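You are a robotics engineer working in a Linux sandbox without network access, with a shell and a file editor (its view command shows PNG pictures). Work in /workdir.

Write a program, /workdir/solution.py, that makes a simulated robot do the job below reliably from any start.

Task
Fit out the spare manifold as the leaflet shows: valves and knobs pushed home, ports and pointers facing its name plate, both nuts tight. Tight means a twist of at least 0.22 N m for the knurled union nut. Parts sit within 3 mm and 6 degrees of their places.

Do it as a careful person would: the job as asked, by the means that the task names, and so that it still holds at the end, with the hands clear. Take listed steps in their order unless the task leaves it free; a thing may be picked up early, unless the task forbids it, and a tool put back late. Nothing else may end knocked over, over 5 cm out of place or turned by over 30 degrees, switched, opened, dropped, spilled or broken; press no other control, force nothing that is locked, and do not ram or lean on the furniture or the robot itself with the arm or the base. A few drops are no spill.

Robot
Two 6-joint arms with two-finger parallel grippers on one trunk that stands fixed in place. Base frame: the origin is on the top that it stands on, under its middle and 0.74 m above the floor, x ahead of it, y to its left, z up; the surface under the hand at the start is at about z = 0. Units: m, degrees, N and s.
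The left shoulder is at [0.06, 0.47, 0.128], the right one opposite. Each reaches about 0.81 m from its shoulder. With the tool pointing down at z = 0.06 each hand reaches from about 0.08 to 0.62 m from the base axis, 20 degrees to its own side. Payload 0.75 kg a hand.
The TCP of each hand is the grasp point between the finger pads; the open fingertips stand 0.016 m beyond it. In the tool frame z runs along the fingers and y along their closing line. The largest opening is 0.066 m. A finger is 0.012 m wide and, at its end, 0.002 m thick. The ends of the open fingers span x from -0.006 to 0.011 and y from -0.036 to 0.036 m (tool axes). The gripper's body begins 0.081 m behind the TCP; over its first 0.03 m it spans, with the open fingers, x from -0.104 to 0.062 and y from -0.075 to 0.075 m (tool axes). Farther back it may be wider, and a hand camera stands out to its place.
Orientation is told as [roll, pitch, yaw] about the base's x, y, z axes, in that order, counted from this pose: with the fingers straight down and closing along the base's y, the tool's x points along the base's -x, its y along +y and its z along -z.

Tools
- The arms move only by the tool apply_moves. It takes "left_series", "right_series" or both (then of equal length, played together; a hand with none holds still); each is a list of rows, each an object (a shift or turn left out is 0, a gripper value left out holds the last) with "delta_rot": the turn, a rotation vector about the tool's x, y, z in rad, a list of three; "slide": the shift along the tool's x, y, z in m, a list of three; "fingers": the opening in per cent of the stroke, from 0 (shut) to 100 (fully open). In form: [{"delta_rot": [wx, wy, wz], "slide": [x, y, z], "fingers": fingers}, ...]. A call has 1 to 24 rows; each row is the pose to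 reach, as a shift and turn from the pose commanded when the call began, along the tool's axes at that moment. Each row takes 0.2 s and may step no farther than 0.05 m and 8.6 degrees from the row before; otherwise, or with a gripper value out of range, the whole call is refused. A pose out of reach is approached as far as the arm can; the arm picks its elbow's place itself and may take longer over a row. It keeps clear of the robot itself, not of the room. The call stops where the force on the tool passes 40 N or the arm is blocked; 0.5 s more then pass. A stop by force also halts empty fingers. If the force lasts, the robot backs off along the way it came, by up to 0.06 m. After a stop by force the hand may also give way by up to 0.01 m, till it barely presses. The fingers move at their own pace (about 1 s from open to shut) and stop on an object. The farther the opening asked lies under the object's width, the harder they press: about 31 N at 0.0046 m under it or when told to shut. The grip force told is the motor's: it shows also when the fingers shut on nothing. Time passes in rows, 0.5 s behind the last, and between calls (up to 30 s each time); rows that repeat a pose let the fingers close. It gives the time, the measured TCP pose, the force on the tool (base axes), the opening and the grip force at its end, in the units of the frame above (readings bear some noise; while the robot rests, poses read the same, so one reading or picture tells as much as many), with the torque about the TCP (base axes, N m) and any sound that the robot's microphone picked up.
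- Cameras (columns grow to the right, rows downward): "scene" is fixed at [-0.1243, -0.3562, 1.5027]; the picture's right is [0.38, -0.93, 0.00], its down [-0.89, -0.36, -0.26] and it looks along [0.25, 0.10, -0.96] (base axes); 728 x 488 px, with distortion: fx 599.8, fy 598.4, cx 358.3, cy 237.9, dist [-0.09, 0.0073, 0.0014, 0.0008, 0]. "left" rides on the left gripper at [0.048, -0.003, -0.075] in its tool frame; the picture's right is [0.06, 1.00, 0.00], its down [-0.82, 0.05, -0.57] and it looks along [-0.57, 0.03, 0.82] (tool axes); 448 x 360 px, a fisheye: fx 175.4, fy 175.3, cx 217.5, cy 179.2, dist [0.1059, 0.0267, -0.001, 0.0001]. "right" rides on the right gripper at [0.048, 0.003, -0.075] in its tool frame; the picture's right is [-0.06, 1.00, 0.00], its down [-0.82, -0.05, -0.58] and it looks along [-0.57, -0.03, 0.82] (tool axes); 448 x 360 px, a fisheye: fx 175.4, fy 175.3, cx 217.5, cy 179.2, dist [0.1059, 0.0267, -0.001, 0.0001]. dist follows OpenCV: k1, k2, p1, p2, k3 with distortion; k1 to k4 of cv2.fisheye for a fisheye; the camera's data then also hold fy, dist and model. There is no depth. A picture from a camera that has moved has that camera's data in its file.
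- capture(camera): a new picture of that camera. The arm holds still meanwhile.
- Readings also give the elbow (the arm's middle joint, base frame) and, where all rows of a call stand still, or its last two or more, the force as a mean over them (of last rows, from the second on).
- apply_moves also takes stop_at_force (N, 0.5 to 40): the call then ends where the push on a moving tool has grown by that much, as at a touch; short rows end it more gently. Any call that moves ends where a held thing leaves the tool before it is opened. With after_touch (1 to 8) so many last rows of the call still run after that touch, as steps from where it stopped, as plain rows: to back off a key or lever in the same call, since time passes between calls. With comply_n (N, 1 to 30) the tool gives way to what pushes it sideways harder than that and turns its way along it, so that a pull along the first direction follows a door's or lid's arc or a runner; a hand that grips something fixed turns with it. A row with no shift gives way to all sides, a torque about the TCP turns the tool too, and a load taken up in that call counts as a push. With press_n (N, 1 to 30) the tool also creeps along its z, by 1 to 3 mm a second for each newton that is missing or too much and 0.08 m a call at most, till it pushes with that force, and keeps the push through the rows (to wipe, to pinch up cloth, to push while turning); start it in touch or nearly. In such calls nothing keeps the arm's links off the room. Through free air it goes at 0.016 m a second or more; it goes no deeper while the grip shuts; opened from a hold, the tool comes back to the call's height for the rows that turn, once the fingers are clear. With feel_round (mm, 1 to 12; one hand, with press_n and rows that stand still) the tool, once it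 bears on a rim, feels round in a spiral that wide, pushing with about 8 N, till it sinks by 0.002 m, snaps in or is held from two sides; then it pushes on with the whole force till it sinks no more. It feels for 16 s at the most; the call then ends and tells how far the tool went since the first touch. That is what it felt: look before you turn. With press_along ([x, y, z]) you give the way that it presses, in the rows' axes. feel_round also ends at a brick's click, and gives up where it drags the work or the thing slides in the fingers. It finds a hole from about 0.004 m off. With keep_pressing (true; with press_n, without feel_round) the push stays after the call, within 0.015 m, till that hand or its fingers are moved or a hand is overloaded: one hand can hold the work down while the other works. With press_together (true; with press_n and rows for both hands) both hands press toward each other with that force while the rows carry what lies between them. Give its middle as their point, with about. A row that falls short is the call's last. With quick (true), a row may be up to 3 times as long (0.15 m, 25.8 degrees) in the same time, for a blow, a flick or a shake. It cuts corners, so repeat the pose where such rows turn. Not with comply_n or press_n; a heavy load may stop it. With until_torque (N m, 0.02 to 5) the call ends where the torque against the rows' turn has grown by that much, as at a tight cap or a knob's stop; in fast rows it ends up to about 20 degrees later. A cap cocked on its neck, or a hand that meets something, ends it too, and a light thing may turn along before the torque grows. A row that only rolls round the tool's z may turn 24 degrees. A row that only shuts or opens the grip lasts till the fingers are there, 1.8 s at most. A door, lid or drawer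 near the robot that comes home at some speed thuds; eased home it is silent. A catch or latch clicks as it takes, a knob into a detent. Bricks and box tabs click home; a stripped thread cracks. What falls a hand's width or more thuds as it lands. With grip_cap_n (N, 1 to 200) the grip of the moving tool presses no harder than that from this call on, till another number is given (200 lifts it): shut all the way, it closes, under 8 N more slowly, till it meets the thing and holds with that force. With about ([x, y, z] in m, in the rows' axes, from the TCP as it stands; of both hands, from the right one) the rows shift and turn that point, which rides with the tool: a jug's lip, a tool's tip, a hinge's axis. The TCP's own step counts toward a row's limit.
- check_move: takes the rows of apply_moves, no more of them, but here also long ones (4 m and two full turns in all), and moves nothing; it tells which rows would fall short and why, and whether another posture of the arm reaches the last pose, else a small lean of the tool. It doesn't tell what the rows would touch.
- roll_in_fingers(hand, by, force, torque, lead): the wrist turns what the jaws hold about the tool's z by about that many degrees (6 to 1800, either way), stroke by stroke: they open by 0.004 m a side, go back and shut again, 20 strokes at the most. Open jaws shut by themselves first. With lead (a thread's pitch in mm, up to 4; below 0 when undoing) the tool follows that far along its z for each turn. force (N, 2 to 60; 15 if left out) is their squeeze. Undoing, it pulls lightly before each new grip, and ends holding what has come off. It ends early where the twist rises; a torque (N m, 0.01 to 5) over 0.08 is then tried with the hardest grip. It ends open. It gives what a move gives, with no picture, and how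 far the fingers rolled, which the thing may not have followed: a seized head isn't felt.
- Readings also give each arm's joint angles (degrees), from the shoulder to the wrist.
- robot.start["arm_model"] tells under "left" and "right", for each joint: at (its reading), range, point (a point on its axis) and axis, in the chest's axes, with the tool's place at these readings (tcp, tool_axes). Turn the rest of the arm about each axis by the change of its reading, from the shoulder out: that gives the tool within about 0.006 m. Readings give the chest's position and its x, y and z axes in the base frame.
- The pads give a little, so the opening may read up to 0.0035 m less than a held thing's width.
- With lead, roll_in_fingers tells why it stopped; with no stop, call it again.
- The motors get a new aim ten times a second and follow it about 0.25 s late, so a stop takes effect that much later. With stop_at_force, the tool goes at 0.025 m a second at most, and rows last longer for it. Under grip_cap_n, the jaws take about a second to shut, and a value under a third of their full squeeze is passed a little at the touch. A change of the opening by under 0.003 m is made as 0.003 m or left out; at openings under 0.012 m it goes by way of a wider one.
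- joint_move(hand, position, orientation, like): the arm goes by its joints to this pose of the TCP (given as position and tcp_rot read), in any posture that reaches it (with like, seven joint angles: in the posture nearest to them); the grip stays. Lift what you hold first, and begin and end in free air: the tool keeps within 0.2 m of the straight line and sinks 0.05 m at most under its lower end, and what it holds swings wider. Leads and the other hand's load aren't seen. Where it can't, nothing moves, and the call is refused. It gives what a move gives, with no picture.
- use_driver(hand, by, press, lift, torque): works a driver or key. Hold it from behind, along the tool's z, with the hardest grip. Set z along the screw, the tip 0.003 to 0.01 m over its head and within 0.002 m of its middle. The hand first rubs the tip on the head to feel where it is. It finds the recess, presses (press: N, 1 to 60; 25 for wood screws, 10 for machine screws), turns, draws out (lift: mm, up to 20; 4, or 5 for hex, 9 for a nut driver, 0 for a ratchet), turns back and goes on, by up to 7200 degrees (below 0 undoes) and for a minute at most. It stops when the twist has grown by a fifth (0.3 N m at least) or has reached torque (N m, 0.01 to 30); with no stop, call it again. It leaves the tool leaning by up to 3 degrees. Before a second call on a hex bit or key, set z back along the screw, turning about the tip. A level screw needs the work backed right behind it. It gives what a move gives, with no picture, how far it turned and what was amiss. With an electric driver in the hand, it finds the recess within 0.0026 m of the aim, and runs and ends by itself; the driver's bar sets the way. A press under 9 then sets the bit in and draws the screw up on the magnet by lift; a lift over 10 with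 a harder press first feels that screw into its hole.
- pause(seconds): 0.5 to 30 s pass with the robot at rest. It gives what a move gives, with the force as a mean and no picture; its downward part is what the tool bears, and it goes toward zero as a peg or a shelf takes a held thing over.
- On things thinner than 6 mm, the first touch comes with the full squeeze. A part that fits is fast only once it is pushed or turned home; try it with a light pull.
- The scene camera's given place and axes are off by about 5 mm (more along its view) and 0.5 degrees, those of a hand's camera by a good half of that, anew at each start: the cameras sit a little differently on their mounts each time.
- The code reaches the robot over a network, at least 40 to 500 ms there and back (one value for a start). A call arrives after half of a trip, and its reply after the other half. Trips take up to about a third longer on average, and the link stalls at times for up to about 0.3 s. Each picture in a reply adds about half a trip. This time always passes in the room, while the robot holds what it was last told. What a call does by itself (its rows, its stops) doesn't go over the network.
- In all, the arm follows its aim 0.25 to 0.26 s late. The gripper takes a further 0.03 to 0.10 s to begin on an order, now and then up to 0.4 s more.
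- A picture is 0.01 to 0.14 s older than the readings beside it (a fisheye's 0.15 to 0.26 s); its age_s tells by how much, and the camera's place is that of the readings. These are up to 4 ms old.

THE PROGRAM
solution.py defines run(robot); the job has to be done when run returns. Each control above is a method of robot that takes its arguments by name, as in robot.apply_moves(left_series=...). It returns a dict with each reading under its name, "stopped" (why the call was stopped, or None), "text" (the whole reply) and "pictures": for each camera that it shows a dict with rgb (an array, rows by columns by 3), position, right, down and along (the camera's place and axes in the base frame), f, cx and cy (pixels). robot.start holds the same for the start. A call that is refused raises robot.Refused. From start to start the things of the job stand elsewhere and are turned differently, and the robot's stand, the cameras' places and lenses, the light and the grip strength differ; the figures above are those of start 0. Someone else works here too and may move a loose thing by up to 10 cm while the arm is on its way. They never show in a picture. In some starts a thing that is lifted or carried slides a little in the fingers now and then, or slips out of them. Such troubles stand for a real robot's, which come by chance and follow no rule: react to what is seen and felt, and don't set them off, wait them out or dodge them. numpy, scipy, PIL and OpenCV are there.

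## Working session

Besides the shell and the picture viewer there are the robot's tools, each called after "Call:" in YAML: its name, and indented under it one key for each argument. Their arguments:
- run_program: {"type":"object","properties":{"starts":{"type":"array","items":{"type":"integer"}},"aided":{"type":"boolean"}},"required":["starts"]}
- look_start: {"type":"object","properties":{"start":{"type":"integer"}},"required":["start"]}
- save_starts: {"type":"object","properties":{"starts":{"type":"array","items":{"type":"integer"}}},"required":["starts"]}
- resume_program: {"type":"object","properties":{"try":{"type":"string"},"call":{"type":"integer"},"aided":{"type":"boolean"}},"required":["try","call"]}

Start 0 reads:
t: 0.0
left_position: [0.2894, 0.0251, 0.2486]
left_tcp_rot: [0.7, 0.3, -0.1]
left_contact_force: [-0.2, -1.2, 0.4]
left_ft_torque: [0.01, -0.03, -0.01]
left_width: 0.0659
left_finger_force: 0.0
left_joint angles: [62.7, 36.4, 0.0, 31.2, 0.0, 113.2, 62.6]
left_elbow: [0.1641, 0.2689, 0.334]
right_position: [0.3321, -0.2546, 0.2518]
right_tcp_rot: [-0.5, 0.3, 0.0]
right_contact_force: [-0.6, 0.1, 0.0]
right_ft_torque: [0.01, 0.02, -0.03]
right_width: 0.0659
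right_finger_force: 0.0
right_joint angles: [38.4, -1.9, 0.0, 87.8, -0.2, 94.6, 38.4]
right_elbow: [0.099, -0.4388, 0.43]
chest position: [-0.0, -0.0, 0.1281]
chest axes: [[1.0, 0.0, 0.0], [0.0, 1.0, 0.0], [0.0, 0.0, 1.0]]
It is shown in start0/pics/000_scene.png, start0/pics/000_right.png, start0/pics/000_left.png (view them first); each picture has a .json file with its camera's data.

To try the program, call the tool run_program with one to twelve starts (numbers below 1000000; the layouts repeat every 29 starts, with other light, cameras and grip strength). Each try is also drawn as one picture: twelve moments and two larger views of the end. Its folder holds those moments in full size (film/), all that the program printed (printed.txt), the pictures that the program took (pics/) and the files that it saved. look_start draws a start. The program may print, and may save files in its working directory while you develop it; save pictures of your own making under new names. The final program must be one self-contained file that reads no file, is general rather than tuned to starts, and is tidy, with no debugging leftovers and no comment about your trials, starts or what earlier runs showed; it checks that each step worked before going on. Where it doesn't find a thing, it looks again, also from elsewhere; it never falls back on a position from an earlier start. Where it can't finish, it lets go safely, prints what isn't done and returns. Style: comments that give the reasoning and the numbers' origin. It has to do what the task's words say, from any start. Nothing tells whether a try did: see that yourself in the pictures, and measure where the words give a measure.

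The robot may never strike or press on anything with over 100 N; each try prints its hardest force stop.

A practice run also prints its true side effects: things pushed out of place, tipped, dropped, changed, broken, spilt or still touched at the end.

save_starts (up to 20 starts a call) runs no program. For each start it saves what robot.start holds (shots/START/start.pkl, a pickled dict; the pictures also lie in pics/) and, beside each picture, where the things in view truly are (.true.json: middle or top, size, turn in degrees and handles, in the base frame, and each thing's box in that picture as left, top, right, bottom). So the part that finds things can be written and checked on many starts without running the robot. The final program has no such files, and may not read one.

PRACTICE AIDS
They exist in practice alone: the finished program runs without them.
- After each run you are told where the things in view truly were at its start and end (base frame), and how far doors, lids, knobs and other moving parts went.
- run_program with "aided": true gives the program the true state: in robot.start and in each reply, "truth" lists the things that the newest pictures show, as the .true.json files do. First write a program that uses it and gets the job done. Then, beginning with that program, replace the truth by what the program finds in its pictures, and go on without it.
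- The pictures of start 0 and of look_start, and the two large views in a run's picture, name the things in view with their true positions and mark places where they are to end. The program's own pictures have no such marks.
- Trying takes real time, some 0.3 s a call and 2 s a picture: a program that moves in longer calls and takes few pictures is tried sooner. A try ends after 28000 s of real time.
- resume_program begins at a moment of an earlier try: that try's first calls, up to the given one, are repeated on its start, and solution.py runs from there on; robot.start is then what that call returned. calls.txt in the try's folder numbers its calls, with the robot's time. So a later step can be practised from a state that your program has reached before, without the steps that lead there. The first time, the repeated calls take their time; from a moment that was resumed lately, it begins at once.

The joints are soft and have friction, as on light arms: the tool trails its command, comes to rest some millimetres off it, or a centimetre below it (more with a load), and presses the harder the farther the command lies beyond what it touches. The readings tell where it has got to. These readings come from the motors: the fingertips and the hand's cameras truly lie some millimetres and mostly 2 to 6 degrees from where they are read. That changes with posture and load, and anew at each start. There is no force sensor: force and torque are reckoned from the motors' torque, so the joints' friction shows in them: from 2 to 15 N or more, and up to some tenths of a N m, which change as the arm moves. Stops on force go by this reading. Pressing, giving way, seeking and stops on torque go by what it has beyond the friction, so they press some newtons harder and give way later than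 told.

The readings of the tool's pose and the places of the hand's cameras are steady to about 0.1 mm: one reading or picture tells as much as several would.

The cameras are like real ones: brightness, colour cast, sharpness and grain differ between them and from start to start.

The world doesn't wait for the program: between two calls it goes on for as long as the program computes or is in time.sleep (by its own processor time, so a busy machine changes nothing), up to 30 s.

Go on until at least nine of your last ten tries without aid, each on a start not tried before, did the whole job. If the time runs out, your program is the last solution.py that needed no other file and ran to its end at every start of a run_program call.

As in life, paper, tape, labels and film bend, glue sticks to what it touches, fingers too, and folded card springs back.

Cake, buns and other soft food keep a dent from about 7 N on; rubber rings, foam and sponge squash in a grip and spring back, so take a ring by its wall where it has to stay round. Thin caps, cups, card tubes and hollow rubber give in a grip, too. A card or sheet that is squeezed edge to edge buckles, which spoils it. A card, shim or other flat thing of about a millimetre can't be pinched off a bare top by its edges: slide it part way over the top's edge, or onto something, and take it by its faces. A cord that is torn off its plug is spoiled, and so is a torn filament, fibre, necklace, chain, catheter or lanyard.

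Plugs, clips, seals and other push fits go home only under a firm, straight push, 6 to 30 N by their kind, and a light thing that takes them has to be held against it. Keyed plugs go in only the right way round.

```bash
cd /workdir; ls -laR . | head -50; nproc; free -g; python3 -c "import cv2, numpy, scipy; print(cv2.__version__, numpy.__version__, scipy.__version__)"; pip list 2>/dev/null
```

```text
.:
total 16
drwxr-xr-x  4 agent agent 4096 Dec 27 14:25 .
drwxr-xr-x 22 root  root  4096 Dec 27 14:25 ..
drwxr-xr-x  2 agent agent 4096 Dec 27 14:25 pics
drwxr-xr-x  3 agent agent 4096 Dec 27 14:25 start0

./pics:
total 8
drwxr-xr-x 2 agent agent 4096 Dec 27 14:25 .
drwxr-xr-x 4 agent agent 4096 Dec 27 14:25 ..

./start0:
total 12
drwxr-xr-x 3 agent agent 4096 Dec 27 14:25 .
drwxr-xr-x 4 agent agent 4096 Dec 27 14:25 ..
drwxr-xr-x 2 agent agent 4096 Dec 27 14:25 pics

./start0/pics:
total 1048
drwxr-xr-x 2 agent agent   4096 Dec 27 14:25 .
drwxr-xr-x 3 agent agent   4096 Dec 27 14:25 ..
-rw-r--r-- 1 agent agent    273 Jan  1  1970 000_left.json
-rw-r--r-- 1 agent agent 245407 Jan  1  1970 000_left.png
-rw-r--r-- 1 agent agent    274 Jan  1  1970 000_right.json
-rw-r--r-- 1 agent agent 226774 Jan  1  1970 000_right.png
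-rw-r--r-- 1 agent agent    275 Jan  1  1970 000_scene.json
-rw-r--r-- 1 agent agent 577462 Jan  1  1970 000_scene.png
2
               total        used        free      shared  buff/cache   available
Mem:               3           0           3           0           0           3
Swap:              0           0           0
4.12.0 2.3.5 1.16.1
```

View /workdir/start0/pics/000_scene.png

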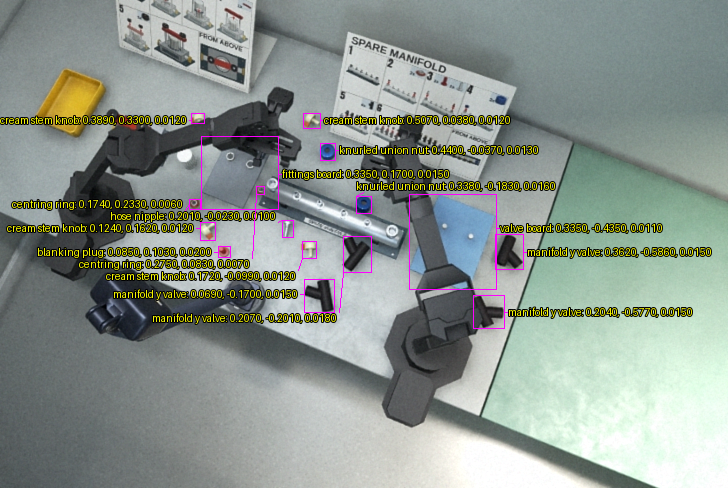

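View /workdir/start0/pics/000_right.png

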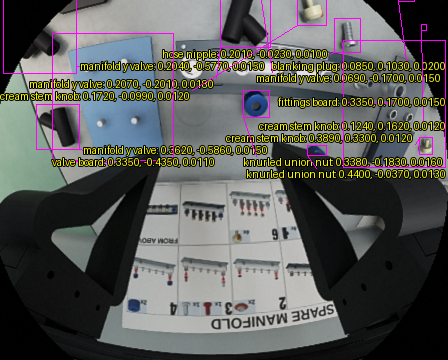

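View /workdir/start0/pics/000_left.png

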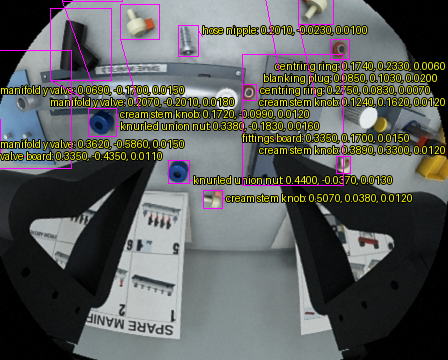

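Call:
save_starts:
  starts: [0,1,2,3,4,5,6,7,8,9,10,11,12,13,14,15,16,17,18,19]

```text
shots/0: start.pkl, pics/000_scene.true.json, pics/000_right.true.json, pics/000_left.true.json
shots/1: start.pkl, pics/000_scene.true.json, pics/000_right.true.json, pics/000_left.true.json
shots/2: start.pkl, pics/000_scene.true.json, pics/000_right.true.json, pics/000_left.true.json
shots/3: start.pkl, pics/000_scene.true.json, pics/000_right.true.json, pics/000_left.true.json
shots/4: start.pkl, pics/000_scene.true.json, pics/000_right.true.json, pics/000_left.true.json
shots/5: start.pkl, pics/000_scene.true.json, pics/000_right.true.json, pics/000_left.true.json
shots/6: start.pkl, pics/000_scene.true.json, pics/000_right.true.json, pics/000_left.true.json
shots/7: start.pkl, pics/000_scene.true.json, pics/000_right.true.json, pics/000_left.true.json
shots/8: start.pkl, pics/000_scene.true.json, pics/000_right.true.json, pics/000_left.true.json
shots/9: start.pkl, pics/000_scene.true.json, pics/000_right.true.json, pics/000_left.true.json
shots/10: start.pkl, pics/000_scene.true.json, pics/000_right.true.json, pics/000_left.true.json
shots/11: start.pkl, pics/000_scene.true.json, pics/000_right.true.json, pics/000_left.true.json
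shots/12: start.pkl, pics/000_scene.true.json, pics/000_right.true.json, pics/000_left.true.json
shots/13: start.pkl, pics/000_scene.true.json, pics/000_right.true.json, pics/000_left.true.json
shots/14: start.pkl, pics/000_scene.true.json, pics/000_right.true.json, pics/000_left.true.json
shots/15: start.pkl, pics/000_scene.true.json, pics/000_right.true.json, pics/000_left.true.json
shots/16: start.pkl, pics/000_scene.true.json, pics/000_right.true.json, pics/000_left.true.json
shots/17: start.pkl, pics/000_scene.true.json, pics/000_right.true.json, pics/000_left.true.json
shots/18: start.pkl, pics/000_scene.true.json, pics/000_right.true.json, pics/000_left.true.json
shots/19: start.pkl, pics/000_scene.true.json, pics/000_right.true.json, pics/000_left.true.json
```

```bash
cd /workdir; cat start0/pics/*.json; ls -R shots | head -40
```

```text
{"position": [0.2416, 0.0211, 0.3239], "right": [-0.0585, 0.9982, 0.0138], "down": [0.8197, 0.0402, 0.5714], "along": [0.5698, 0.0448, -0.8206], "f": 175.4, "cx": 217.5, "cy": 179.2, "fy": 175.3, "dist": [0.1059, 0.0267, -0.001, 0.0001], "model": "fisheye", "age_s": 0.228}{"position": [0.2849, -0.2517, 0.3266], "right": [0.0599, 0.9982, -0.0071], "down": [0.8188, -0.0451, 0.5723], "along": [0.5709, -0.0401, -0.82], "f": 175.4, "cx": 217.5, "cy": 179.2, "fy": 175.3, "dist": [0.1059, 0.0267, -0.001, 0.0001], "model": "fisheye", "age_s": 0.224}{"position": [-0.1243, -0.3562, 1.5027], "right": [0.3772, -0.9261, 0.0], "down": [-0.893, -0.3637, -0.2649], "along": [0.2454, 0.0999, -0.9643], "f": 599.8, "cx": 358.3, "cy": 237.9, "fy": 598.4, "dist": [-0.09, 0.0073, 0.0014, 0.0008, 0], "model": "radial", "age_s": 0.068}shots:
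0
1
10
11
12
13
14
15
16
17
18
19
2
3
4
5
6
7
8
9

shots/0:
pics
start.pkl

shots/0/pics:
000_left.json
000_left.png
000_left.true.json
000_right.json
000_right.png
000_right.true.json
000_scene.json
000_scene.png
000_scene.true.json

shots/1:
pics
start.pkl
```

Call:
save_starts:
  starts: [20,21,22,23,24,25,26,27,28,29,30,31,32,33,34,35,36,37,38,39]

```text
shots/20: start.pkl, pics/000_scene.true.json, pics/000_right.true.json, pics/000_left.true.json
shots/21: start.pkl, pics/000_scene.true.json, pics/000_right.true.json, pics/000_left.true.json
shots/22: start.pkl, pics/000_scene.true.json, pics/000_right.true.json, pics/000_left.true.json
shots/23: start.pkl, pics/000_scene.true.json, pics/000_right.true.json, pics/000_left.true.json
shots/24: start.pkl, pics/000_scene.true.json, pics/000_right.true.json, pics/000_left.true.json
shots/25: start.pkl, pics/000_scene.true.json, pics/000_right.true.json, pics/000_left.true.json
shots/26: start.pkl, pics/000_scene.true.json, pics/000_right.true.json, pics/000_left.true.json
shots/27: start.pkl, pics/000_scene.true.json, pics/000_right.true.json, pics/000_left.true.json
shots/28: start.pkl, pics/000_scene.true.json, pics/000_right.true.json, pics/000_left.true.json
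shots/29: start.pkl, pics/000_scene.true.json, pics/000_right.true.json, pics/000_left.true.json
shots/30: start.pkl, pics/000_scene.true.json, pics/000_right.true.json, pics/000_left.true.json
shots/31: start.pkl, pics/000_scene.true.json, pics/000_right.true.json, pics/000_left.true.json
shots/32: start.pkl, pics/000_scene.true.json, pics/000_right.true.json, pics/000_left.true.json
shots/33: start.pkl, pics/000_scene.true.json, pics/000_right.true.json, pics/000_left.true.json
shots/34: start.pkl, pics/000_scene.true.json, pics/000_right.true.json, pics/000_left.true.json
shots/35: start.pkl, pics/000_scene.true.json, pics/000_right.true.json, pics/000_left.true.json
shots/36: start.pkl, pics/000_scene.true.json, pics/000_right.true.json, pics/000_left.true.json
shots/37: start.pkl, pics/000_scene.true.json, pics/000_right.true.json, pics/000_left.true.json
shots/38: start.pkl, pics/000_scene.true.json, pics/000_right.true.json, pics/000_left.true.json
shots/39: start.pkl, pics/000_scene.true.json, pics/000_right.true.json, pics/000_left.true.json
```

```bash
cd /workdir; cat shots/0/pics/000_scene.true.json; echo; python3 -c "
import pickle
d=pickle.load(open('shots/0/start.pkl','rb'))
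for k,v in d.items():
    if k=='pictures':
        for c,p in v.items(): print(c,{a:(b if a!='rgb' else b.shape) for a,b in p.items()})
    else: print(k,':',v)
"
python3 -c "
import cv2
im=cv2.imread('/workdir/shots/0/pics/000_scene.png')
cv2.imwrite('/tmp/a.png',cv2.resize(im[0:400,0:600],None,fx=2.6,fy=2.6,interpolation=cv2.INTER_CUBIC))
im=cv2.imread('/workdir/shots/0/pics/000_right.png')
cv2.imwrite('/tmp/b.png',cv2.resize(im[::-1,::-1],None,fx=3,fy=3,interpolation=cv2.INTER_CUBIC))
im=cv2.imread('/workdir/shots/0/pics/000_left.png')
cv2.imwrite('/tmp/c.png',cv2.resize(im[::-1,::-1],None,fx=3,fy=3,interpolation=cv2.INTER_CUBIC))
"
```

```text
{"time_s": 0.0, "things": [{"name": "centring ring", "centre": [0.174, 0.233, 0.006], "size": [0.026, 0.026, 0.012], "yaw": -80.0, "tilt": 0, "foot_top_z": [0.0, 0.012], "box": [189, 199, 200, 209]}, {"name": "hose nipple", "centre": [0.201, -0.023, 0.01], "size": [0.027, 0.027, 0.04], "yaw": -122.0, "tilt": 101, "foot_top_z": [-0.009, 0.03], "box": [282, 220, 293, 237]}, {"name": "centring ring", "centre": [0.275, 0.083, 0.007], "size": [0.026, 0.026, 0.012], "yaw": 16.0, "tilt": 8, "foot_top_z": [-0.001, 0.015], "box": [256, 186, 264, 194]}, {"name": "blanking plug", "centre": [0.085, 0.103, 0.02], "size": [0.027, 0.027, 0.04], "yaw": -26.0, "tilt": 0, "foot_top_z": [0.0, 0.04], "box": [218, 246, 230, 257]}, {"name": "manifold y valve", "centre": [0.069, -0.17, 0.015], "size": [0.03, 0.068, 0.078], "yaw": 123.0, "tilt": 90, "foot_top_z": [-0.001, 0.03], "box": [304, 279, 334, 312]}, {"name": "cream stem knob", "centre": [0.124, 0.162, 0.012], "size": [0.029, 0.04, 0.039], "yaw": -118.0, "tilt": 90, "foot_top_z": [-0.01, 0.034], "box": [200, 222, 215, 240]}, {"name": "manifold y valve", "centre": [0.204, -0.577, 0.015], "size":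 [0.03, 0.068, 0.078], "yaw": -45.0, "tilt": 90, "foot_top_z": [-0.001, 0.03], "box": [473, 295, 504, 328]}, {"name": "cream stem knob", "centre": [0.389, 0.33, 0.012], "size": [0.029, 0.04, 0.039], "yaw": 123.0, "tilt": 90, "foot_top_z": [-0.01, 0.034], "box": [191, 113, 204, 123]}, {"name": "manifold y valve", "centre": [0.207, -0.201, 0.018], "size": [0.03, 0.068, 0.078], "yaw": 165.0, "tilt": 85, "foot_top_z": [0.0, 0.036], "box": [343, 236, 371, 272]}, {"name": "cream stem knob", "centre": [0.507, 0.038, 0.012], "size": [0.029, 0.04, 0.039], "yaw": 167.0, "tilt": 90, "foot_top_z": [-0.01, 0.034], "box": [303, 113, 320, 128]}, {"name": "manifold y valve", "centre": [0.362, -0.586, 0.015], "size": [0.03, 0.068, 0.078], "yaw": -92.0, "tilt": 90, "foot_top_z": [-0.001, 0.03], "box": [495, 234, 523, 269]}, {"name": "cream stem knob", "centre": [0.172, -0.099, 0.012], "size": [0.029, 0.04, 0.039], "yaw": 115.0, "tilt": 90, "foot_top_z": [-0.01, 0.034], "box": [302, 241, 316, 258]}, {"name": "knurled union nut", "centre": [0.338, -0.183, 0.016], "size": [0.04, 0.04, 0.025], "yaw": 8.0, "tilt": 11, "foot_top_z": [0.0, 0.033], "box": [356, 196, 371, 213]}, {"name": "knurled union nut", "centre": [0.44, -0.037, 0.013], "size": [0.04, 0.04, 0.025], "yaw": 34.0, "tilt": 0, "foot_top_z": [0.0, 0.025], "box": [320, 143, 335, 160]}, {"name": "fittings board", "centre": [0.335, 0.17, 0.015], "size": [0.124, 0.25, 0.029], "yaw": -90.0, "tilt": 0, "foot_top_z": [0.0, 0.029], "box": [201, 136, 278, 209]}, {"name": "valve board", "centre": [0.335, -0.435, 0.011], "size": [0.16, 0.22, 0.022], "yaw": -90.0, "tilt": 0, "foot_top_z": [0.0, 0.022], "box": [409, 194, 496, 289]}]}
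stopped : None
text : t: 0.0
left_position: [0.2894, 0.0251, 0.2486]
left_tcp_rot: [0.7, 0.3, -0.1]
left_contact_force: [-0.2, -1.2, 0.4]
left_ft_torque: [0.01, -0.03, -0.01]
left_width: 0.0659
left_finger_force: 0.0
left_joint angles: [62.7, 36.4, 0.0, 31.2, 0.0, 113.2, 62.6]
left_elbow: [0.1641, 0.2689, 0.334]
right_position: [0.3321, -0.2546, 0.2518]
right_tcp_rot: [-0.5, 0.3, 0.0]
right_contact_force: [-0.6, 0.1, 0.0]
right_ft_torque: [0.01, 0.02, -0.03]
right_width: 0.0659
right_finger_force: 0.0
right_joint angles: [38.4, -1.9, 0.0, 87.8, -0.2, 94.6, 38.4]
right_elbow: [0.099, -0.4388, 0.43]
chest position: [-0.0, -0.0, 0.1281]
chest axes: [[1.0, 0.0, 0.0], [0.0, 1.0, 0.0], [0.0, 0.0, 1.0]]
t : 0.0
left_position : [0.2894, 0.0251, 0.2486]
left_tcp_rot : [0.7, 0.3, -0.1]
left_contact_force : [-0.2, -1.2, 0.4]
left_ft_torque : [0.01, -0.03, -0.01]
left_width : 0.0659
left_finger_force : 0.0
left_joint angles : [62.7, 36.4, 0.0, 31.2, 0.0, 113.2, 62.6]
left_elbow : [0.1641, 0.2689, 0.334]
right_position : [0.3321, -0.2546, 0.2518]
right_tcp_rot : [-0.5, 0.3, 0.0]
right_contact_force : [-0.6, 0.1, 0.0]
right_ft_torque : [0.01, 0.02, -0.03]
right_width : 0.0659
right_finger_force : 0.0
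right_joint angles : [38.4, -1.9, 0.0, 87.8, -0.2, 94.6, 38.4]
right_elbow : [0.099, -0.4388, 0.43]
chest position : [-0.0, -0.0, 0.1281]
chest axes : [[1.0, 0.0, 0.0], [0.0, 1.0, 0.0], [0.0, 0.0, 1.0]]
scene {'position': array([-0.1243, -0.3562,  1.5027]), 'right': array([ 0.3772, -0.9261,  0.    ]), 'down': array([-0.893 , -0.3637, -0.2649]), 'along': array([ 0.2454,  0.0999, -0.9643]), 'f': 599.8, 'cx': 358.3, 'cy': 237.9, 'fy': 598.4, 'dist': array([-0.09  ,  0.0073,  0.0014,  0.0008,  0.    ]), 'model': 'radial', 'age_s': 0.068, 'rgb': (488, 728, 3)}
right {'position': array([ 0.2849, -0.2517,  0.3266]), 'right': array([ 0.0599,  0.9982, -0.0071]), 'down': array([ 0.8188, -0.0451,  0.5723]), 'along': array([ 0.5709, -0.0401, -0.82  ]), 'f': 175.4, 'cx': 217.5, 'cy': 179.2, 'fy': 175.3, 'dist': array([ 1.059e-01,  2.670e-02, -1.000e-03,  1.000e-04]), 'model': 'fisheye', 'age_s': 0.224, 'rgb': (360, 448, 3)}
left {'position': array([0.2416, 0.0211, 0.3239]), 'right': array([-0.0585,  0.9982,  0.0138]), 'down': array([0.8197, 0.0402, 0.5714]), 'along': array([ 0.5698,  0.0448, -0.8206]), 'f': 175.4, 'cx': 217.5, 'cy': 179.2, 'fy': 175.3, 'dist': array([ 1.059e-01,  2.670e-02, -1.000e-03,  1.000e-04]), 'model': 'fisheye', 'age_s': 0.228, 'rgb': (360, 448, 3)}
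arm_model : {'left': {'at': [62.73, 36.4, 0.0, 31.21, 0.01, 113.19, 62.63], 'range': [[-175.0, 175.0], [-104.0, 70.0], [0.0, 0.0], [2.0, 178.0], [-175.0, 175.0], [-105.0, 126.0], [-175.0, 175.0]], 'point': [[0.06, 0.47, -0.048], [0.06, 0.47, 0.0], [0.06, 0.47, 0.0], [0.1635, 0.2692, 0.2062], [0.2482, 0.1048, 0.2824], [0.2906, 0.0226, 0.3204], [0.2899, 0.0239, 0.2157]], 'axis': [[0.0, 0.0, -1.0], [0.8889, 0.4581, 0.0], [0.0, 0.0, 0.0], [0.8889, 0.4581, 0.0], [-0.4236, 0.8219, -0.3809], [0.8889, 0.4581, -0.0001], [0.0065, -0.0124, 0.9999]], 'slides': [False, False, False, False, False, False, False], 'tcp': [0.2894, 0.0251, 0.1207], 'tool_axes': [[-1.0, 0.0011, 0.0057], [0.0012, 0.9999, 0.0124], [-0.0057, 0.0124, -0.9999]]}, 'right': {'at': [38.43, -1.91, 0.0, 87.81, -0.16, 94.63, 38.39], 'range': [[-175.0, 175.0], [-104.0, 70.0], [0.0, 0.0], [2.0, 178.0], [-175.0, 175.0], [-105.0, 126.0], [-175.0, 175.0]], 'point': [[0.06, -0.47, -0.048], [0.06, -0.47, 0.0], [0.06, -0.47, 0.0], [0.0988, -0.4392, 0.3018], [0.2551, -0.3152, 0.3161], [0.3332, -0.2532, 0.3233], [0.3326, -0.254, 0.2186]], 'axis': [[0.0, 0.0, 1.0], [-0.6216, 0.7833, 0.0], [0.0, 0.0, 0.0], [-0.6216, 0.7833, 0.0], [0.7813, 0.62, 0.0715], [-0.6214, 0.7835, -0.0027], [-0.0056, -0.0079, -1.0]], 'slides': [False, False, False, False, False, False, False], 'tcp': [0.3322, -0.2548, 0.1236], 'tool_axes': [[-1.0, 0.0002, 0.0048], [0.0002, 1.0, -0.0079], [-0.0048, -0.0079, -1.0]]}}
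```

View /tmp/a.png

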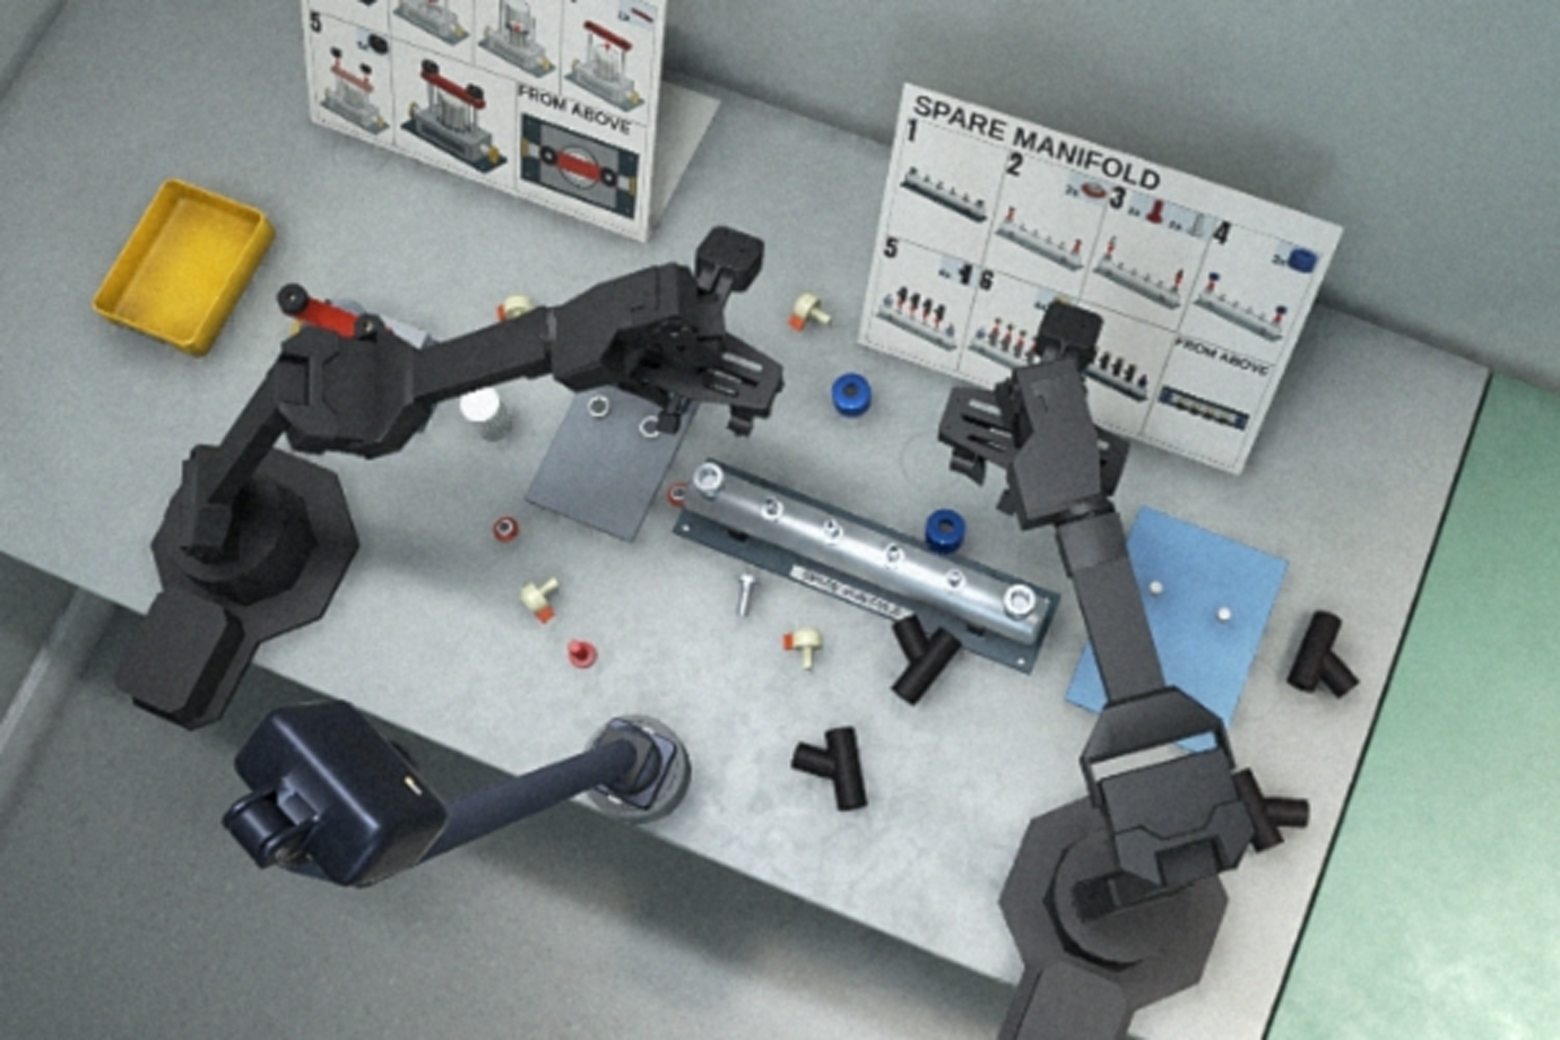

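View /tmp/b.png

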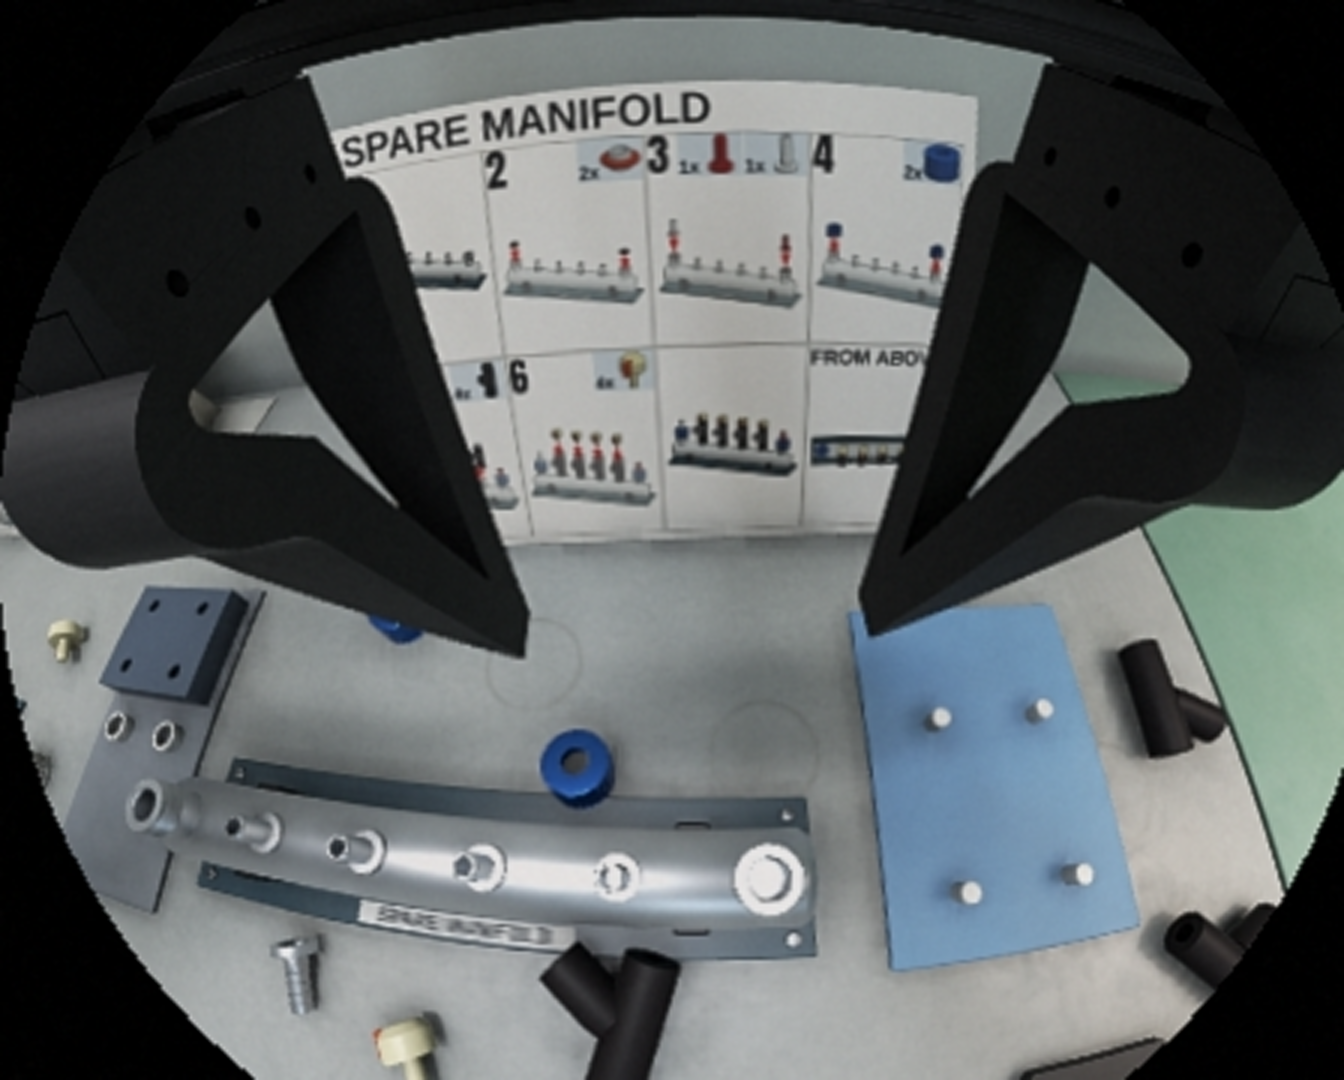

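View /tmp/c.png

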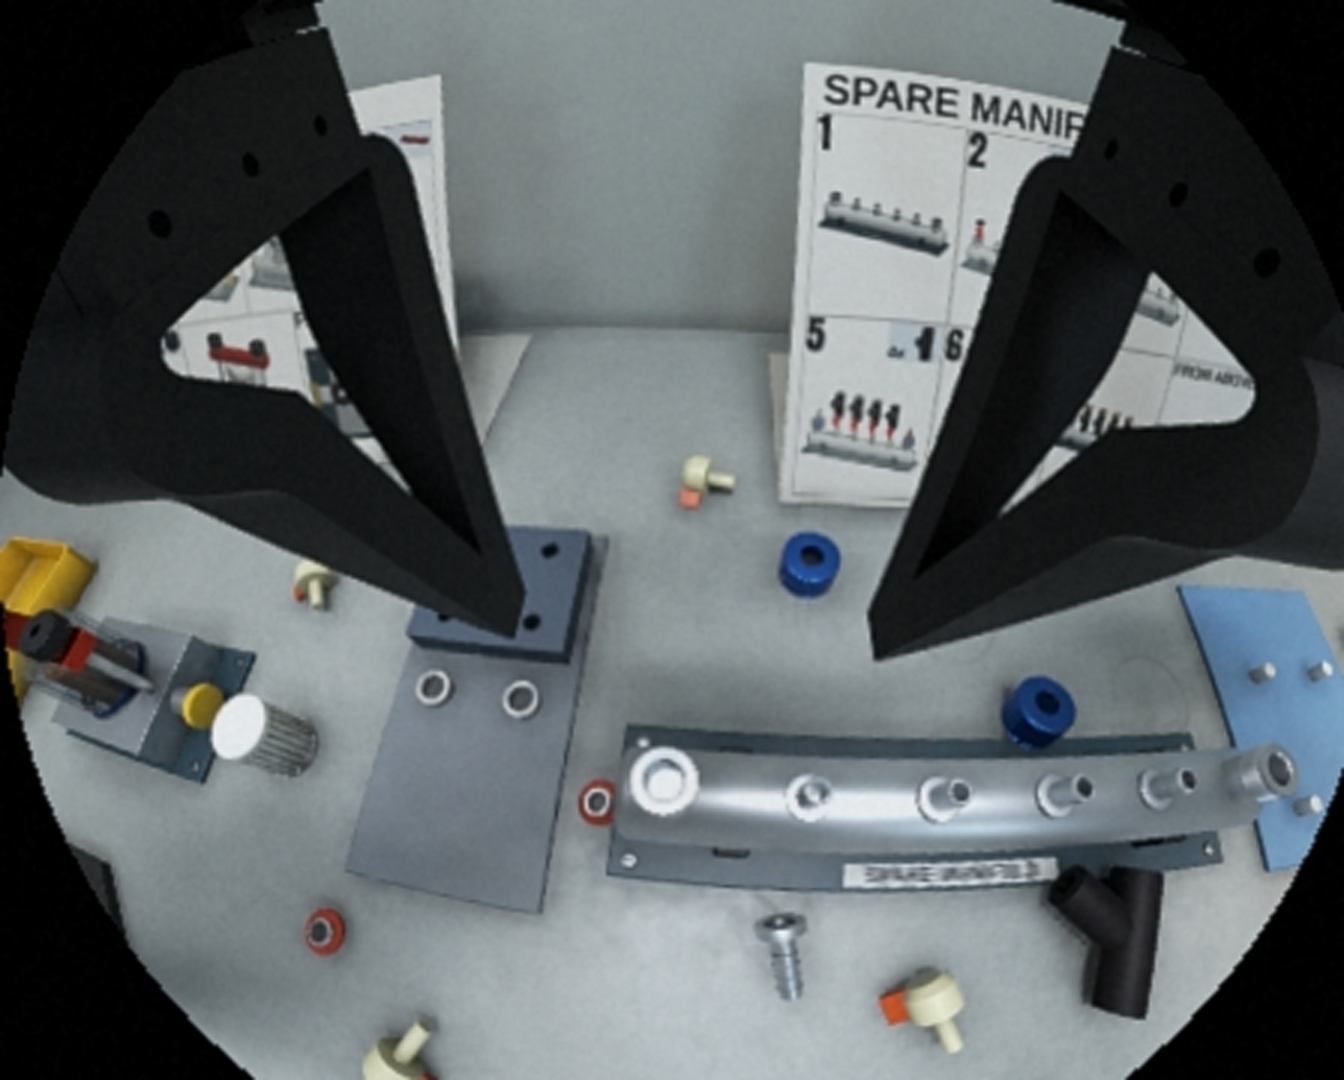

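```bash
cd /workdir; python3 -c "
import cv2,numpy as np
for k in range(5):
    ims=[cv2.imread(f'/workdir/shots/{i}/pics/000_scene.png') for i in range(6*k,6*k+6)]
    for i,im in enumerate(ims): cv2.putText(im,str(6*k+i),(10,30),0,1,(0,0,255),2)
    cv2.imwrite(f'/tmp/m{k}.png',np.vstack([np.hstack(ims[0:2]),np.hstack(ims[2:4]),np.hstack(ims[4:6])]))
"
python3 - <<'E'
import json
for i in range(0,8):
    T={}
    for c in ['scene','left','right']:
        for t in json.load(open(f'/workdir/shots/{i}/pics/000_{c}.true.json'))['things']:
            T[(t['name'],tuple(t['centre']))]=t
    print('---',i,len(T))
    for k in sorted(T): t=T[k]; print(t['name'],t['centre'],t['yaw'],t['tilt'],{a:b for a,b in t.items() if a not in('name','centre','yaw','tilt','box','foot_top_z','size')})
E
```

```text
--- 0 16
blanking plug [0.085, 0.103, 0.02] -26.0 0 {}
centring ring [0.174, 0.233, 0.006] -80.0 0 {}
centring ring [0.275, 0.083, 0.007] 16.0 8 {}
cream stem knob [0.124, 0.162, 0.012] -118.0 90 {}
cream stem knob [0.172, -0.099, 0.012] 115.0 90 {}
cream stem knob [0.389, 0.33, 0.012] 123.0 90 {}
cream stem knob [0.507, 0.038, 0.012] 167.0 90 {}
fittings board [0.335, 0.17, 0.015] -90.0 0 {}
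hose nipple [0.201, -0.023, 0.01] -122.0 101 {}
knurled union nut [0.338, -0.183, 0.016] 8.0 11 {}
knurled union nut [0.44, -0.037, 0.013] 34.0 0 {}
manifold y valve [0.069, -0.17, 0.015] 123.0 90 {}
manifold y valve [0.204, -0.577, 0.015] -45.0 90 {}
manifold y valve [0.207, -0.201, 0.018] 165.0 85 {}
manifold y valve [0.362, -0.586, 0.015] -92.0 90 {}
valve board [0.335, -0.435, 0.011] -90.0 0 {}
--- 1 16
blanking plug [0.432, 0.041, 0.02] -124.0 0 {}
centring ring [0.064, 0.143, 0.006] 67.0 0 {}
centring ring [0.446, 0.125, 0.006] -123.0 0 {}
cream stem knob [0.192, 0.314, 0.012] 177.0 90 {}
cream stem knob [0.205, 0.059, 0.012] 136.0 90 {}
cream stem knob [0.229, 0.202, 0.013] 89.0 90 {}
cream stem knob [0.303, 0.257, 0.019] -29.0 90 {}
fittings board [0.335, 0.27, 0.015] -90.0 0 {}
hose nipple [0.441, 0.386, 0.02] -38.0 0 {}
knurled union nut [0.081, 0.287, 0.013] 98.0 0 {}
knurled union nut [0.376, 0.112, 0.013] 132.0 0 {}
manifold y valve [0.226, -0.063, 0.018] 167.0 90 {}
manifold y valve [0.339, -0.248, 0.021] 0.0 90 {}
manifold y valve [0.354, -0.39, 0.021] 106.0 90 {}
manifold y valve [0.389, -0.082, 0.015] 146.0 90 {}
new cartridge [0.275, 0.4, 0.028] -90.0 0 {}
--- 2 16
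blanking plug [0.203, -0.032, 0.02] 79.0 0 {}
centring ring [0.155, 0.042, 0.006] -135.0 0 {}
centring ring [0.261, 0.165, 0.012] 131.0 0 {}
cream stem knob [0.13, -0.163, 0.013] -113.0 90 {}
cream stem knob [0.355, -0.149, 0.015] 73.0 90 {}
cream stem knob [0.38, -0.066, 0.012] -73.0 90 {}
cream stem knob [0.484, 0.048, 0.012] -39.0 90 {}
fittings board [0.346, 0.167, 0.015] -90.0 0 {}
hose nipple [0.373, 0.006, 0.02] -116.0 0 {}
knurled union nut [0.128, -0.043, 0.013] 88.0 0 {}
knurled union nut [0.4, 0.29, 0.013] 142.0 0 {}
manifold y valve [0.253, -0.521, 0.016] -109.0 83 {}
manifold y valve [0.37, -0.557, 0.015] 155.0 90 {}
manifold y valve [0.433, -0.41, 0.018] 11.0 90 {}
manifold y valve [0.451, -0.175, 0.015] 139.0 90 {}
valve board [0.304, -0.416, 0.011] -88.0 0 {}
--- 3 16
black thumb nut [0.285, 0.306, 0.124] -90.0 0 {}
blanking plug [0.078, 0.091, 0.02] -159.0 0 {}
centring ring [0.402, 0.186, 0.006] 111.0 0 {}
centring ring [0.464, 0.219, 0.006] -112.0 0 {}
cream stem knob [0.18, -0.033, 0.012] 53.0 90 {}
cream stem knob [0.223, 0.087, 0.018] 170.0 90 {}
cream stem knob [0.306, 0.091, 0.018] -134.0 90 {}
cream stem knob [0.412, -0.078, 0.012] 6.0 90 {}
hose nipple [0.456, -0.064, 0.02] -111.0 0 {}
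knurled union nut [0.387, -0.012, 0.016] -95.0 9 {}
knurled union nut [0.438, -0.178, 0.013] -52.0 0 {}
manifold y valve [0.148, -0.225, 0.015] 108.0 90 {}
manifold y valve [0.156, -0.596, 0.015] -74.0 90 {}
manifold y valve [0.395, -0.259, 0.015] 91.0 90 {}
manifold y valve [0.477, -0.388, 0.015] 64.0 90 {}
new cartridge [0.275, 0.2, 0.028] -90.0 0 {}
--- 4 16
blanking plug [0.06, 0.203, 0.02] -105.0 0 {}
centring ring [0.298, 0.269, 0.012] 50.0 0 {}
centring ring [0.383, 0.153, 0.006] -52.0 0 {}
cream stem knob [0.177, 0.146, 0.012] -53.0 90 {}
cream stem knob [0.362, 0.397, 0.012] 30.0 90 {}
cream stem knob [0.366, -0.024, 0.012] -94.0 90 {}
cream stem knob [0.443, 0.051, 0.012] -41.0 90 {}
fittings board [0.335, 0.27, 0.015] -90.0 0 {}
hose nipple [0.579, 0.261, 0.02] 98.0 0 {}
knurled union nut [0.23, 0.001, 0.017] -28.0 15 {}
knurled union nut [0.449, 0.154, 0.013] 41.0 0 {}
manifold y valve [0.205, -0.105, 0.016] 174.0 84 {}
manifold y valve [0.207, -0.353, 0.018] 169.0 85 {}
manifold y valve [0.294, -0.464, 0.015] 154.0 90 {}
manifold y valve [0.346, -0.275, 0.021] -102.0 90 {}
valve board [0.341, -0.326, 0.011] -85.0 0 {}
--- 5 16
blanking plug [0.42, -0.006, 0.02] 177.0 0 {}
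centring ring [0.169, -0.012, 0.006] 169.0 0 {}
centring ring [0.346, 0.263, 0.006] 149.0 0 {}
cream stem knob [0.178, 0.11, 0.012] -22.0 90 {}
cream stem knob [0.229, 0.064, 0.016] -172.0 91 {}
cream stem knob [0.349, -0.1, 0.012] -27.0 90 {}
cream stem knob [0.485, 0.174, 0.012] 135.0 90 {}
fittings board [0.335, 0.17, 0.015] -90.0 0 {}
hose nipple [0.462, 0.29, 0.02] -161.0 0 {}
knurled union nut [0.169, -0.069, 0.013] 110.0 0 {}
knurled union nut [0.335, -0.021, 0.016] 118.0 12 {}
manifold y valve [0.201, -0.261, 0.016] 161.0 85 {}
manifold y valve [0.368, -0.212, 0.015] -100.0 90 {}
manifold y valve [0.41, -0.404, 0.019] 146.0 90 {}
manifold y valve [0.462, -0.28, 0.015] 164.0 90 {}
new cartridge [0.275, 0.3, 0.028] -90.0 0 {}
--- 6 16
blanking plug [0.209, 0.154, 0.01] -100.0 102 {}
centring ring [0.347, 0.364, 0.006] -158.0 0 {}
centring ring [0.388, 0.033, 0.006] -145.0 0 {}
cream stem knob [0.173, 0.3, 0.012] -41.0 90 {}
cream stem knob [0.215, 0.046, 0.012] 1.0 90 {}
cream stem knob [0.376, -0.091, 0.012] -174.0 90 {}
cream stem knob [0.447, 0.156, 0.012] 46.0 90 {}
fittings board [0.335, 0.27, 0.015] -90.0 0 {}
hose nipple [0.467, 0.038, 0.02] -85.0 0 {}
knurled union nut [0.06, 0.156, 0.013] -127.0 0 {}
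knurled union nut [0.265, 0.326, 0.019] -3.0 0 {}
leaflet [0.598, -0.052, 0.133] -89.0 0 {}
manifold y valve [0.11, -0.34, 0.015] -145.0 90 {}
manifold y valve [0.141, -0.037, 0.015] 83.0 90 {}
manifold y valve [0.175, -0.17, 0.015] -39.0 90 {}
manifold y valve [0.329, -0.276, 0.018] 74.0 90 {}
--- 7 16
blanking plug [0.103, 0.074, 0.02] 51.0 0 {}
centring ring [0.152, 0.291, 0.006] -79.0 0 {}
centring ring [0.369, -0.038, 0.006] -166.0 0 {}
cream stem knob [0.367, -0.09, 0.012] 43.0 90 {}
cream stem knob [0.427, 0.37, 0.012] 11.0 90 {}
cream stem knob [0.444, -0.051, 0.012] -90.0 90 {}
cream stem knob [0.456, 0.192, 0.012] -143.0 90 {}
fittings board [0.339, 0.282, 0.015] -90.0 0 {}
hose nipple [0.156, 0.053, 0.02] -61.0 0 {}
knurled union nut [0.457, 0.084, 0.013] -159.0 0 {}
knurled union nut [0.608, 0.245, 0.013] -24.0 0 {}
leaflet [0.611, -0.015, 0.133] -89.0 0 {}
manifold y valve [0.112, -0.046, 0.015] -97.0 90 {}
manifold y valve [0.127, -0.186, 0.015] 0.0 90 {}
manifold y valve [0.366, -0.434, 0.021] -118.0 90 {}
manifold y valve [0.424, -0.26, 0.02] 53.0 90 {}
```

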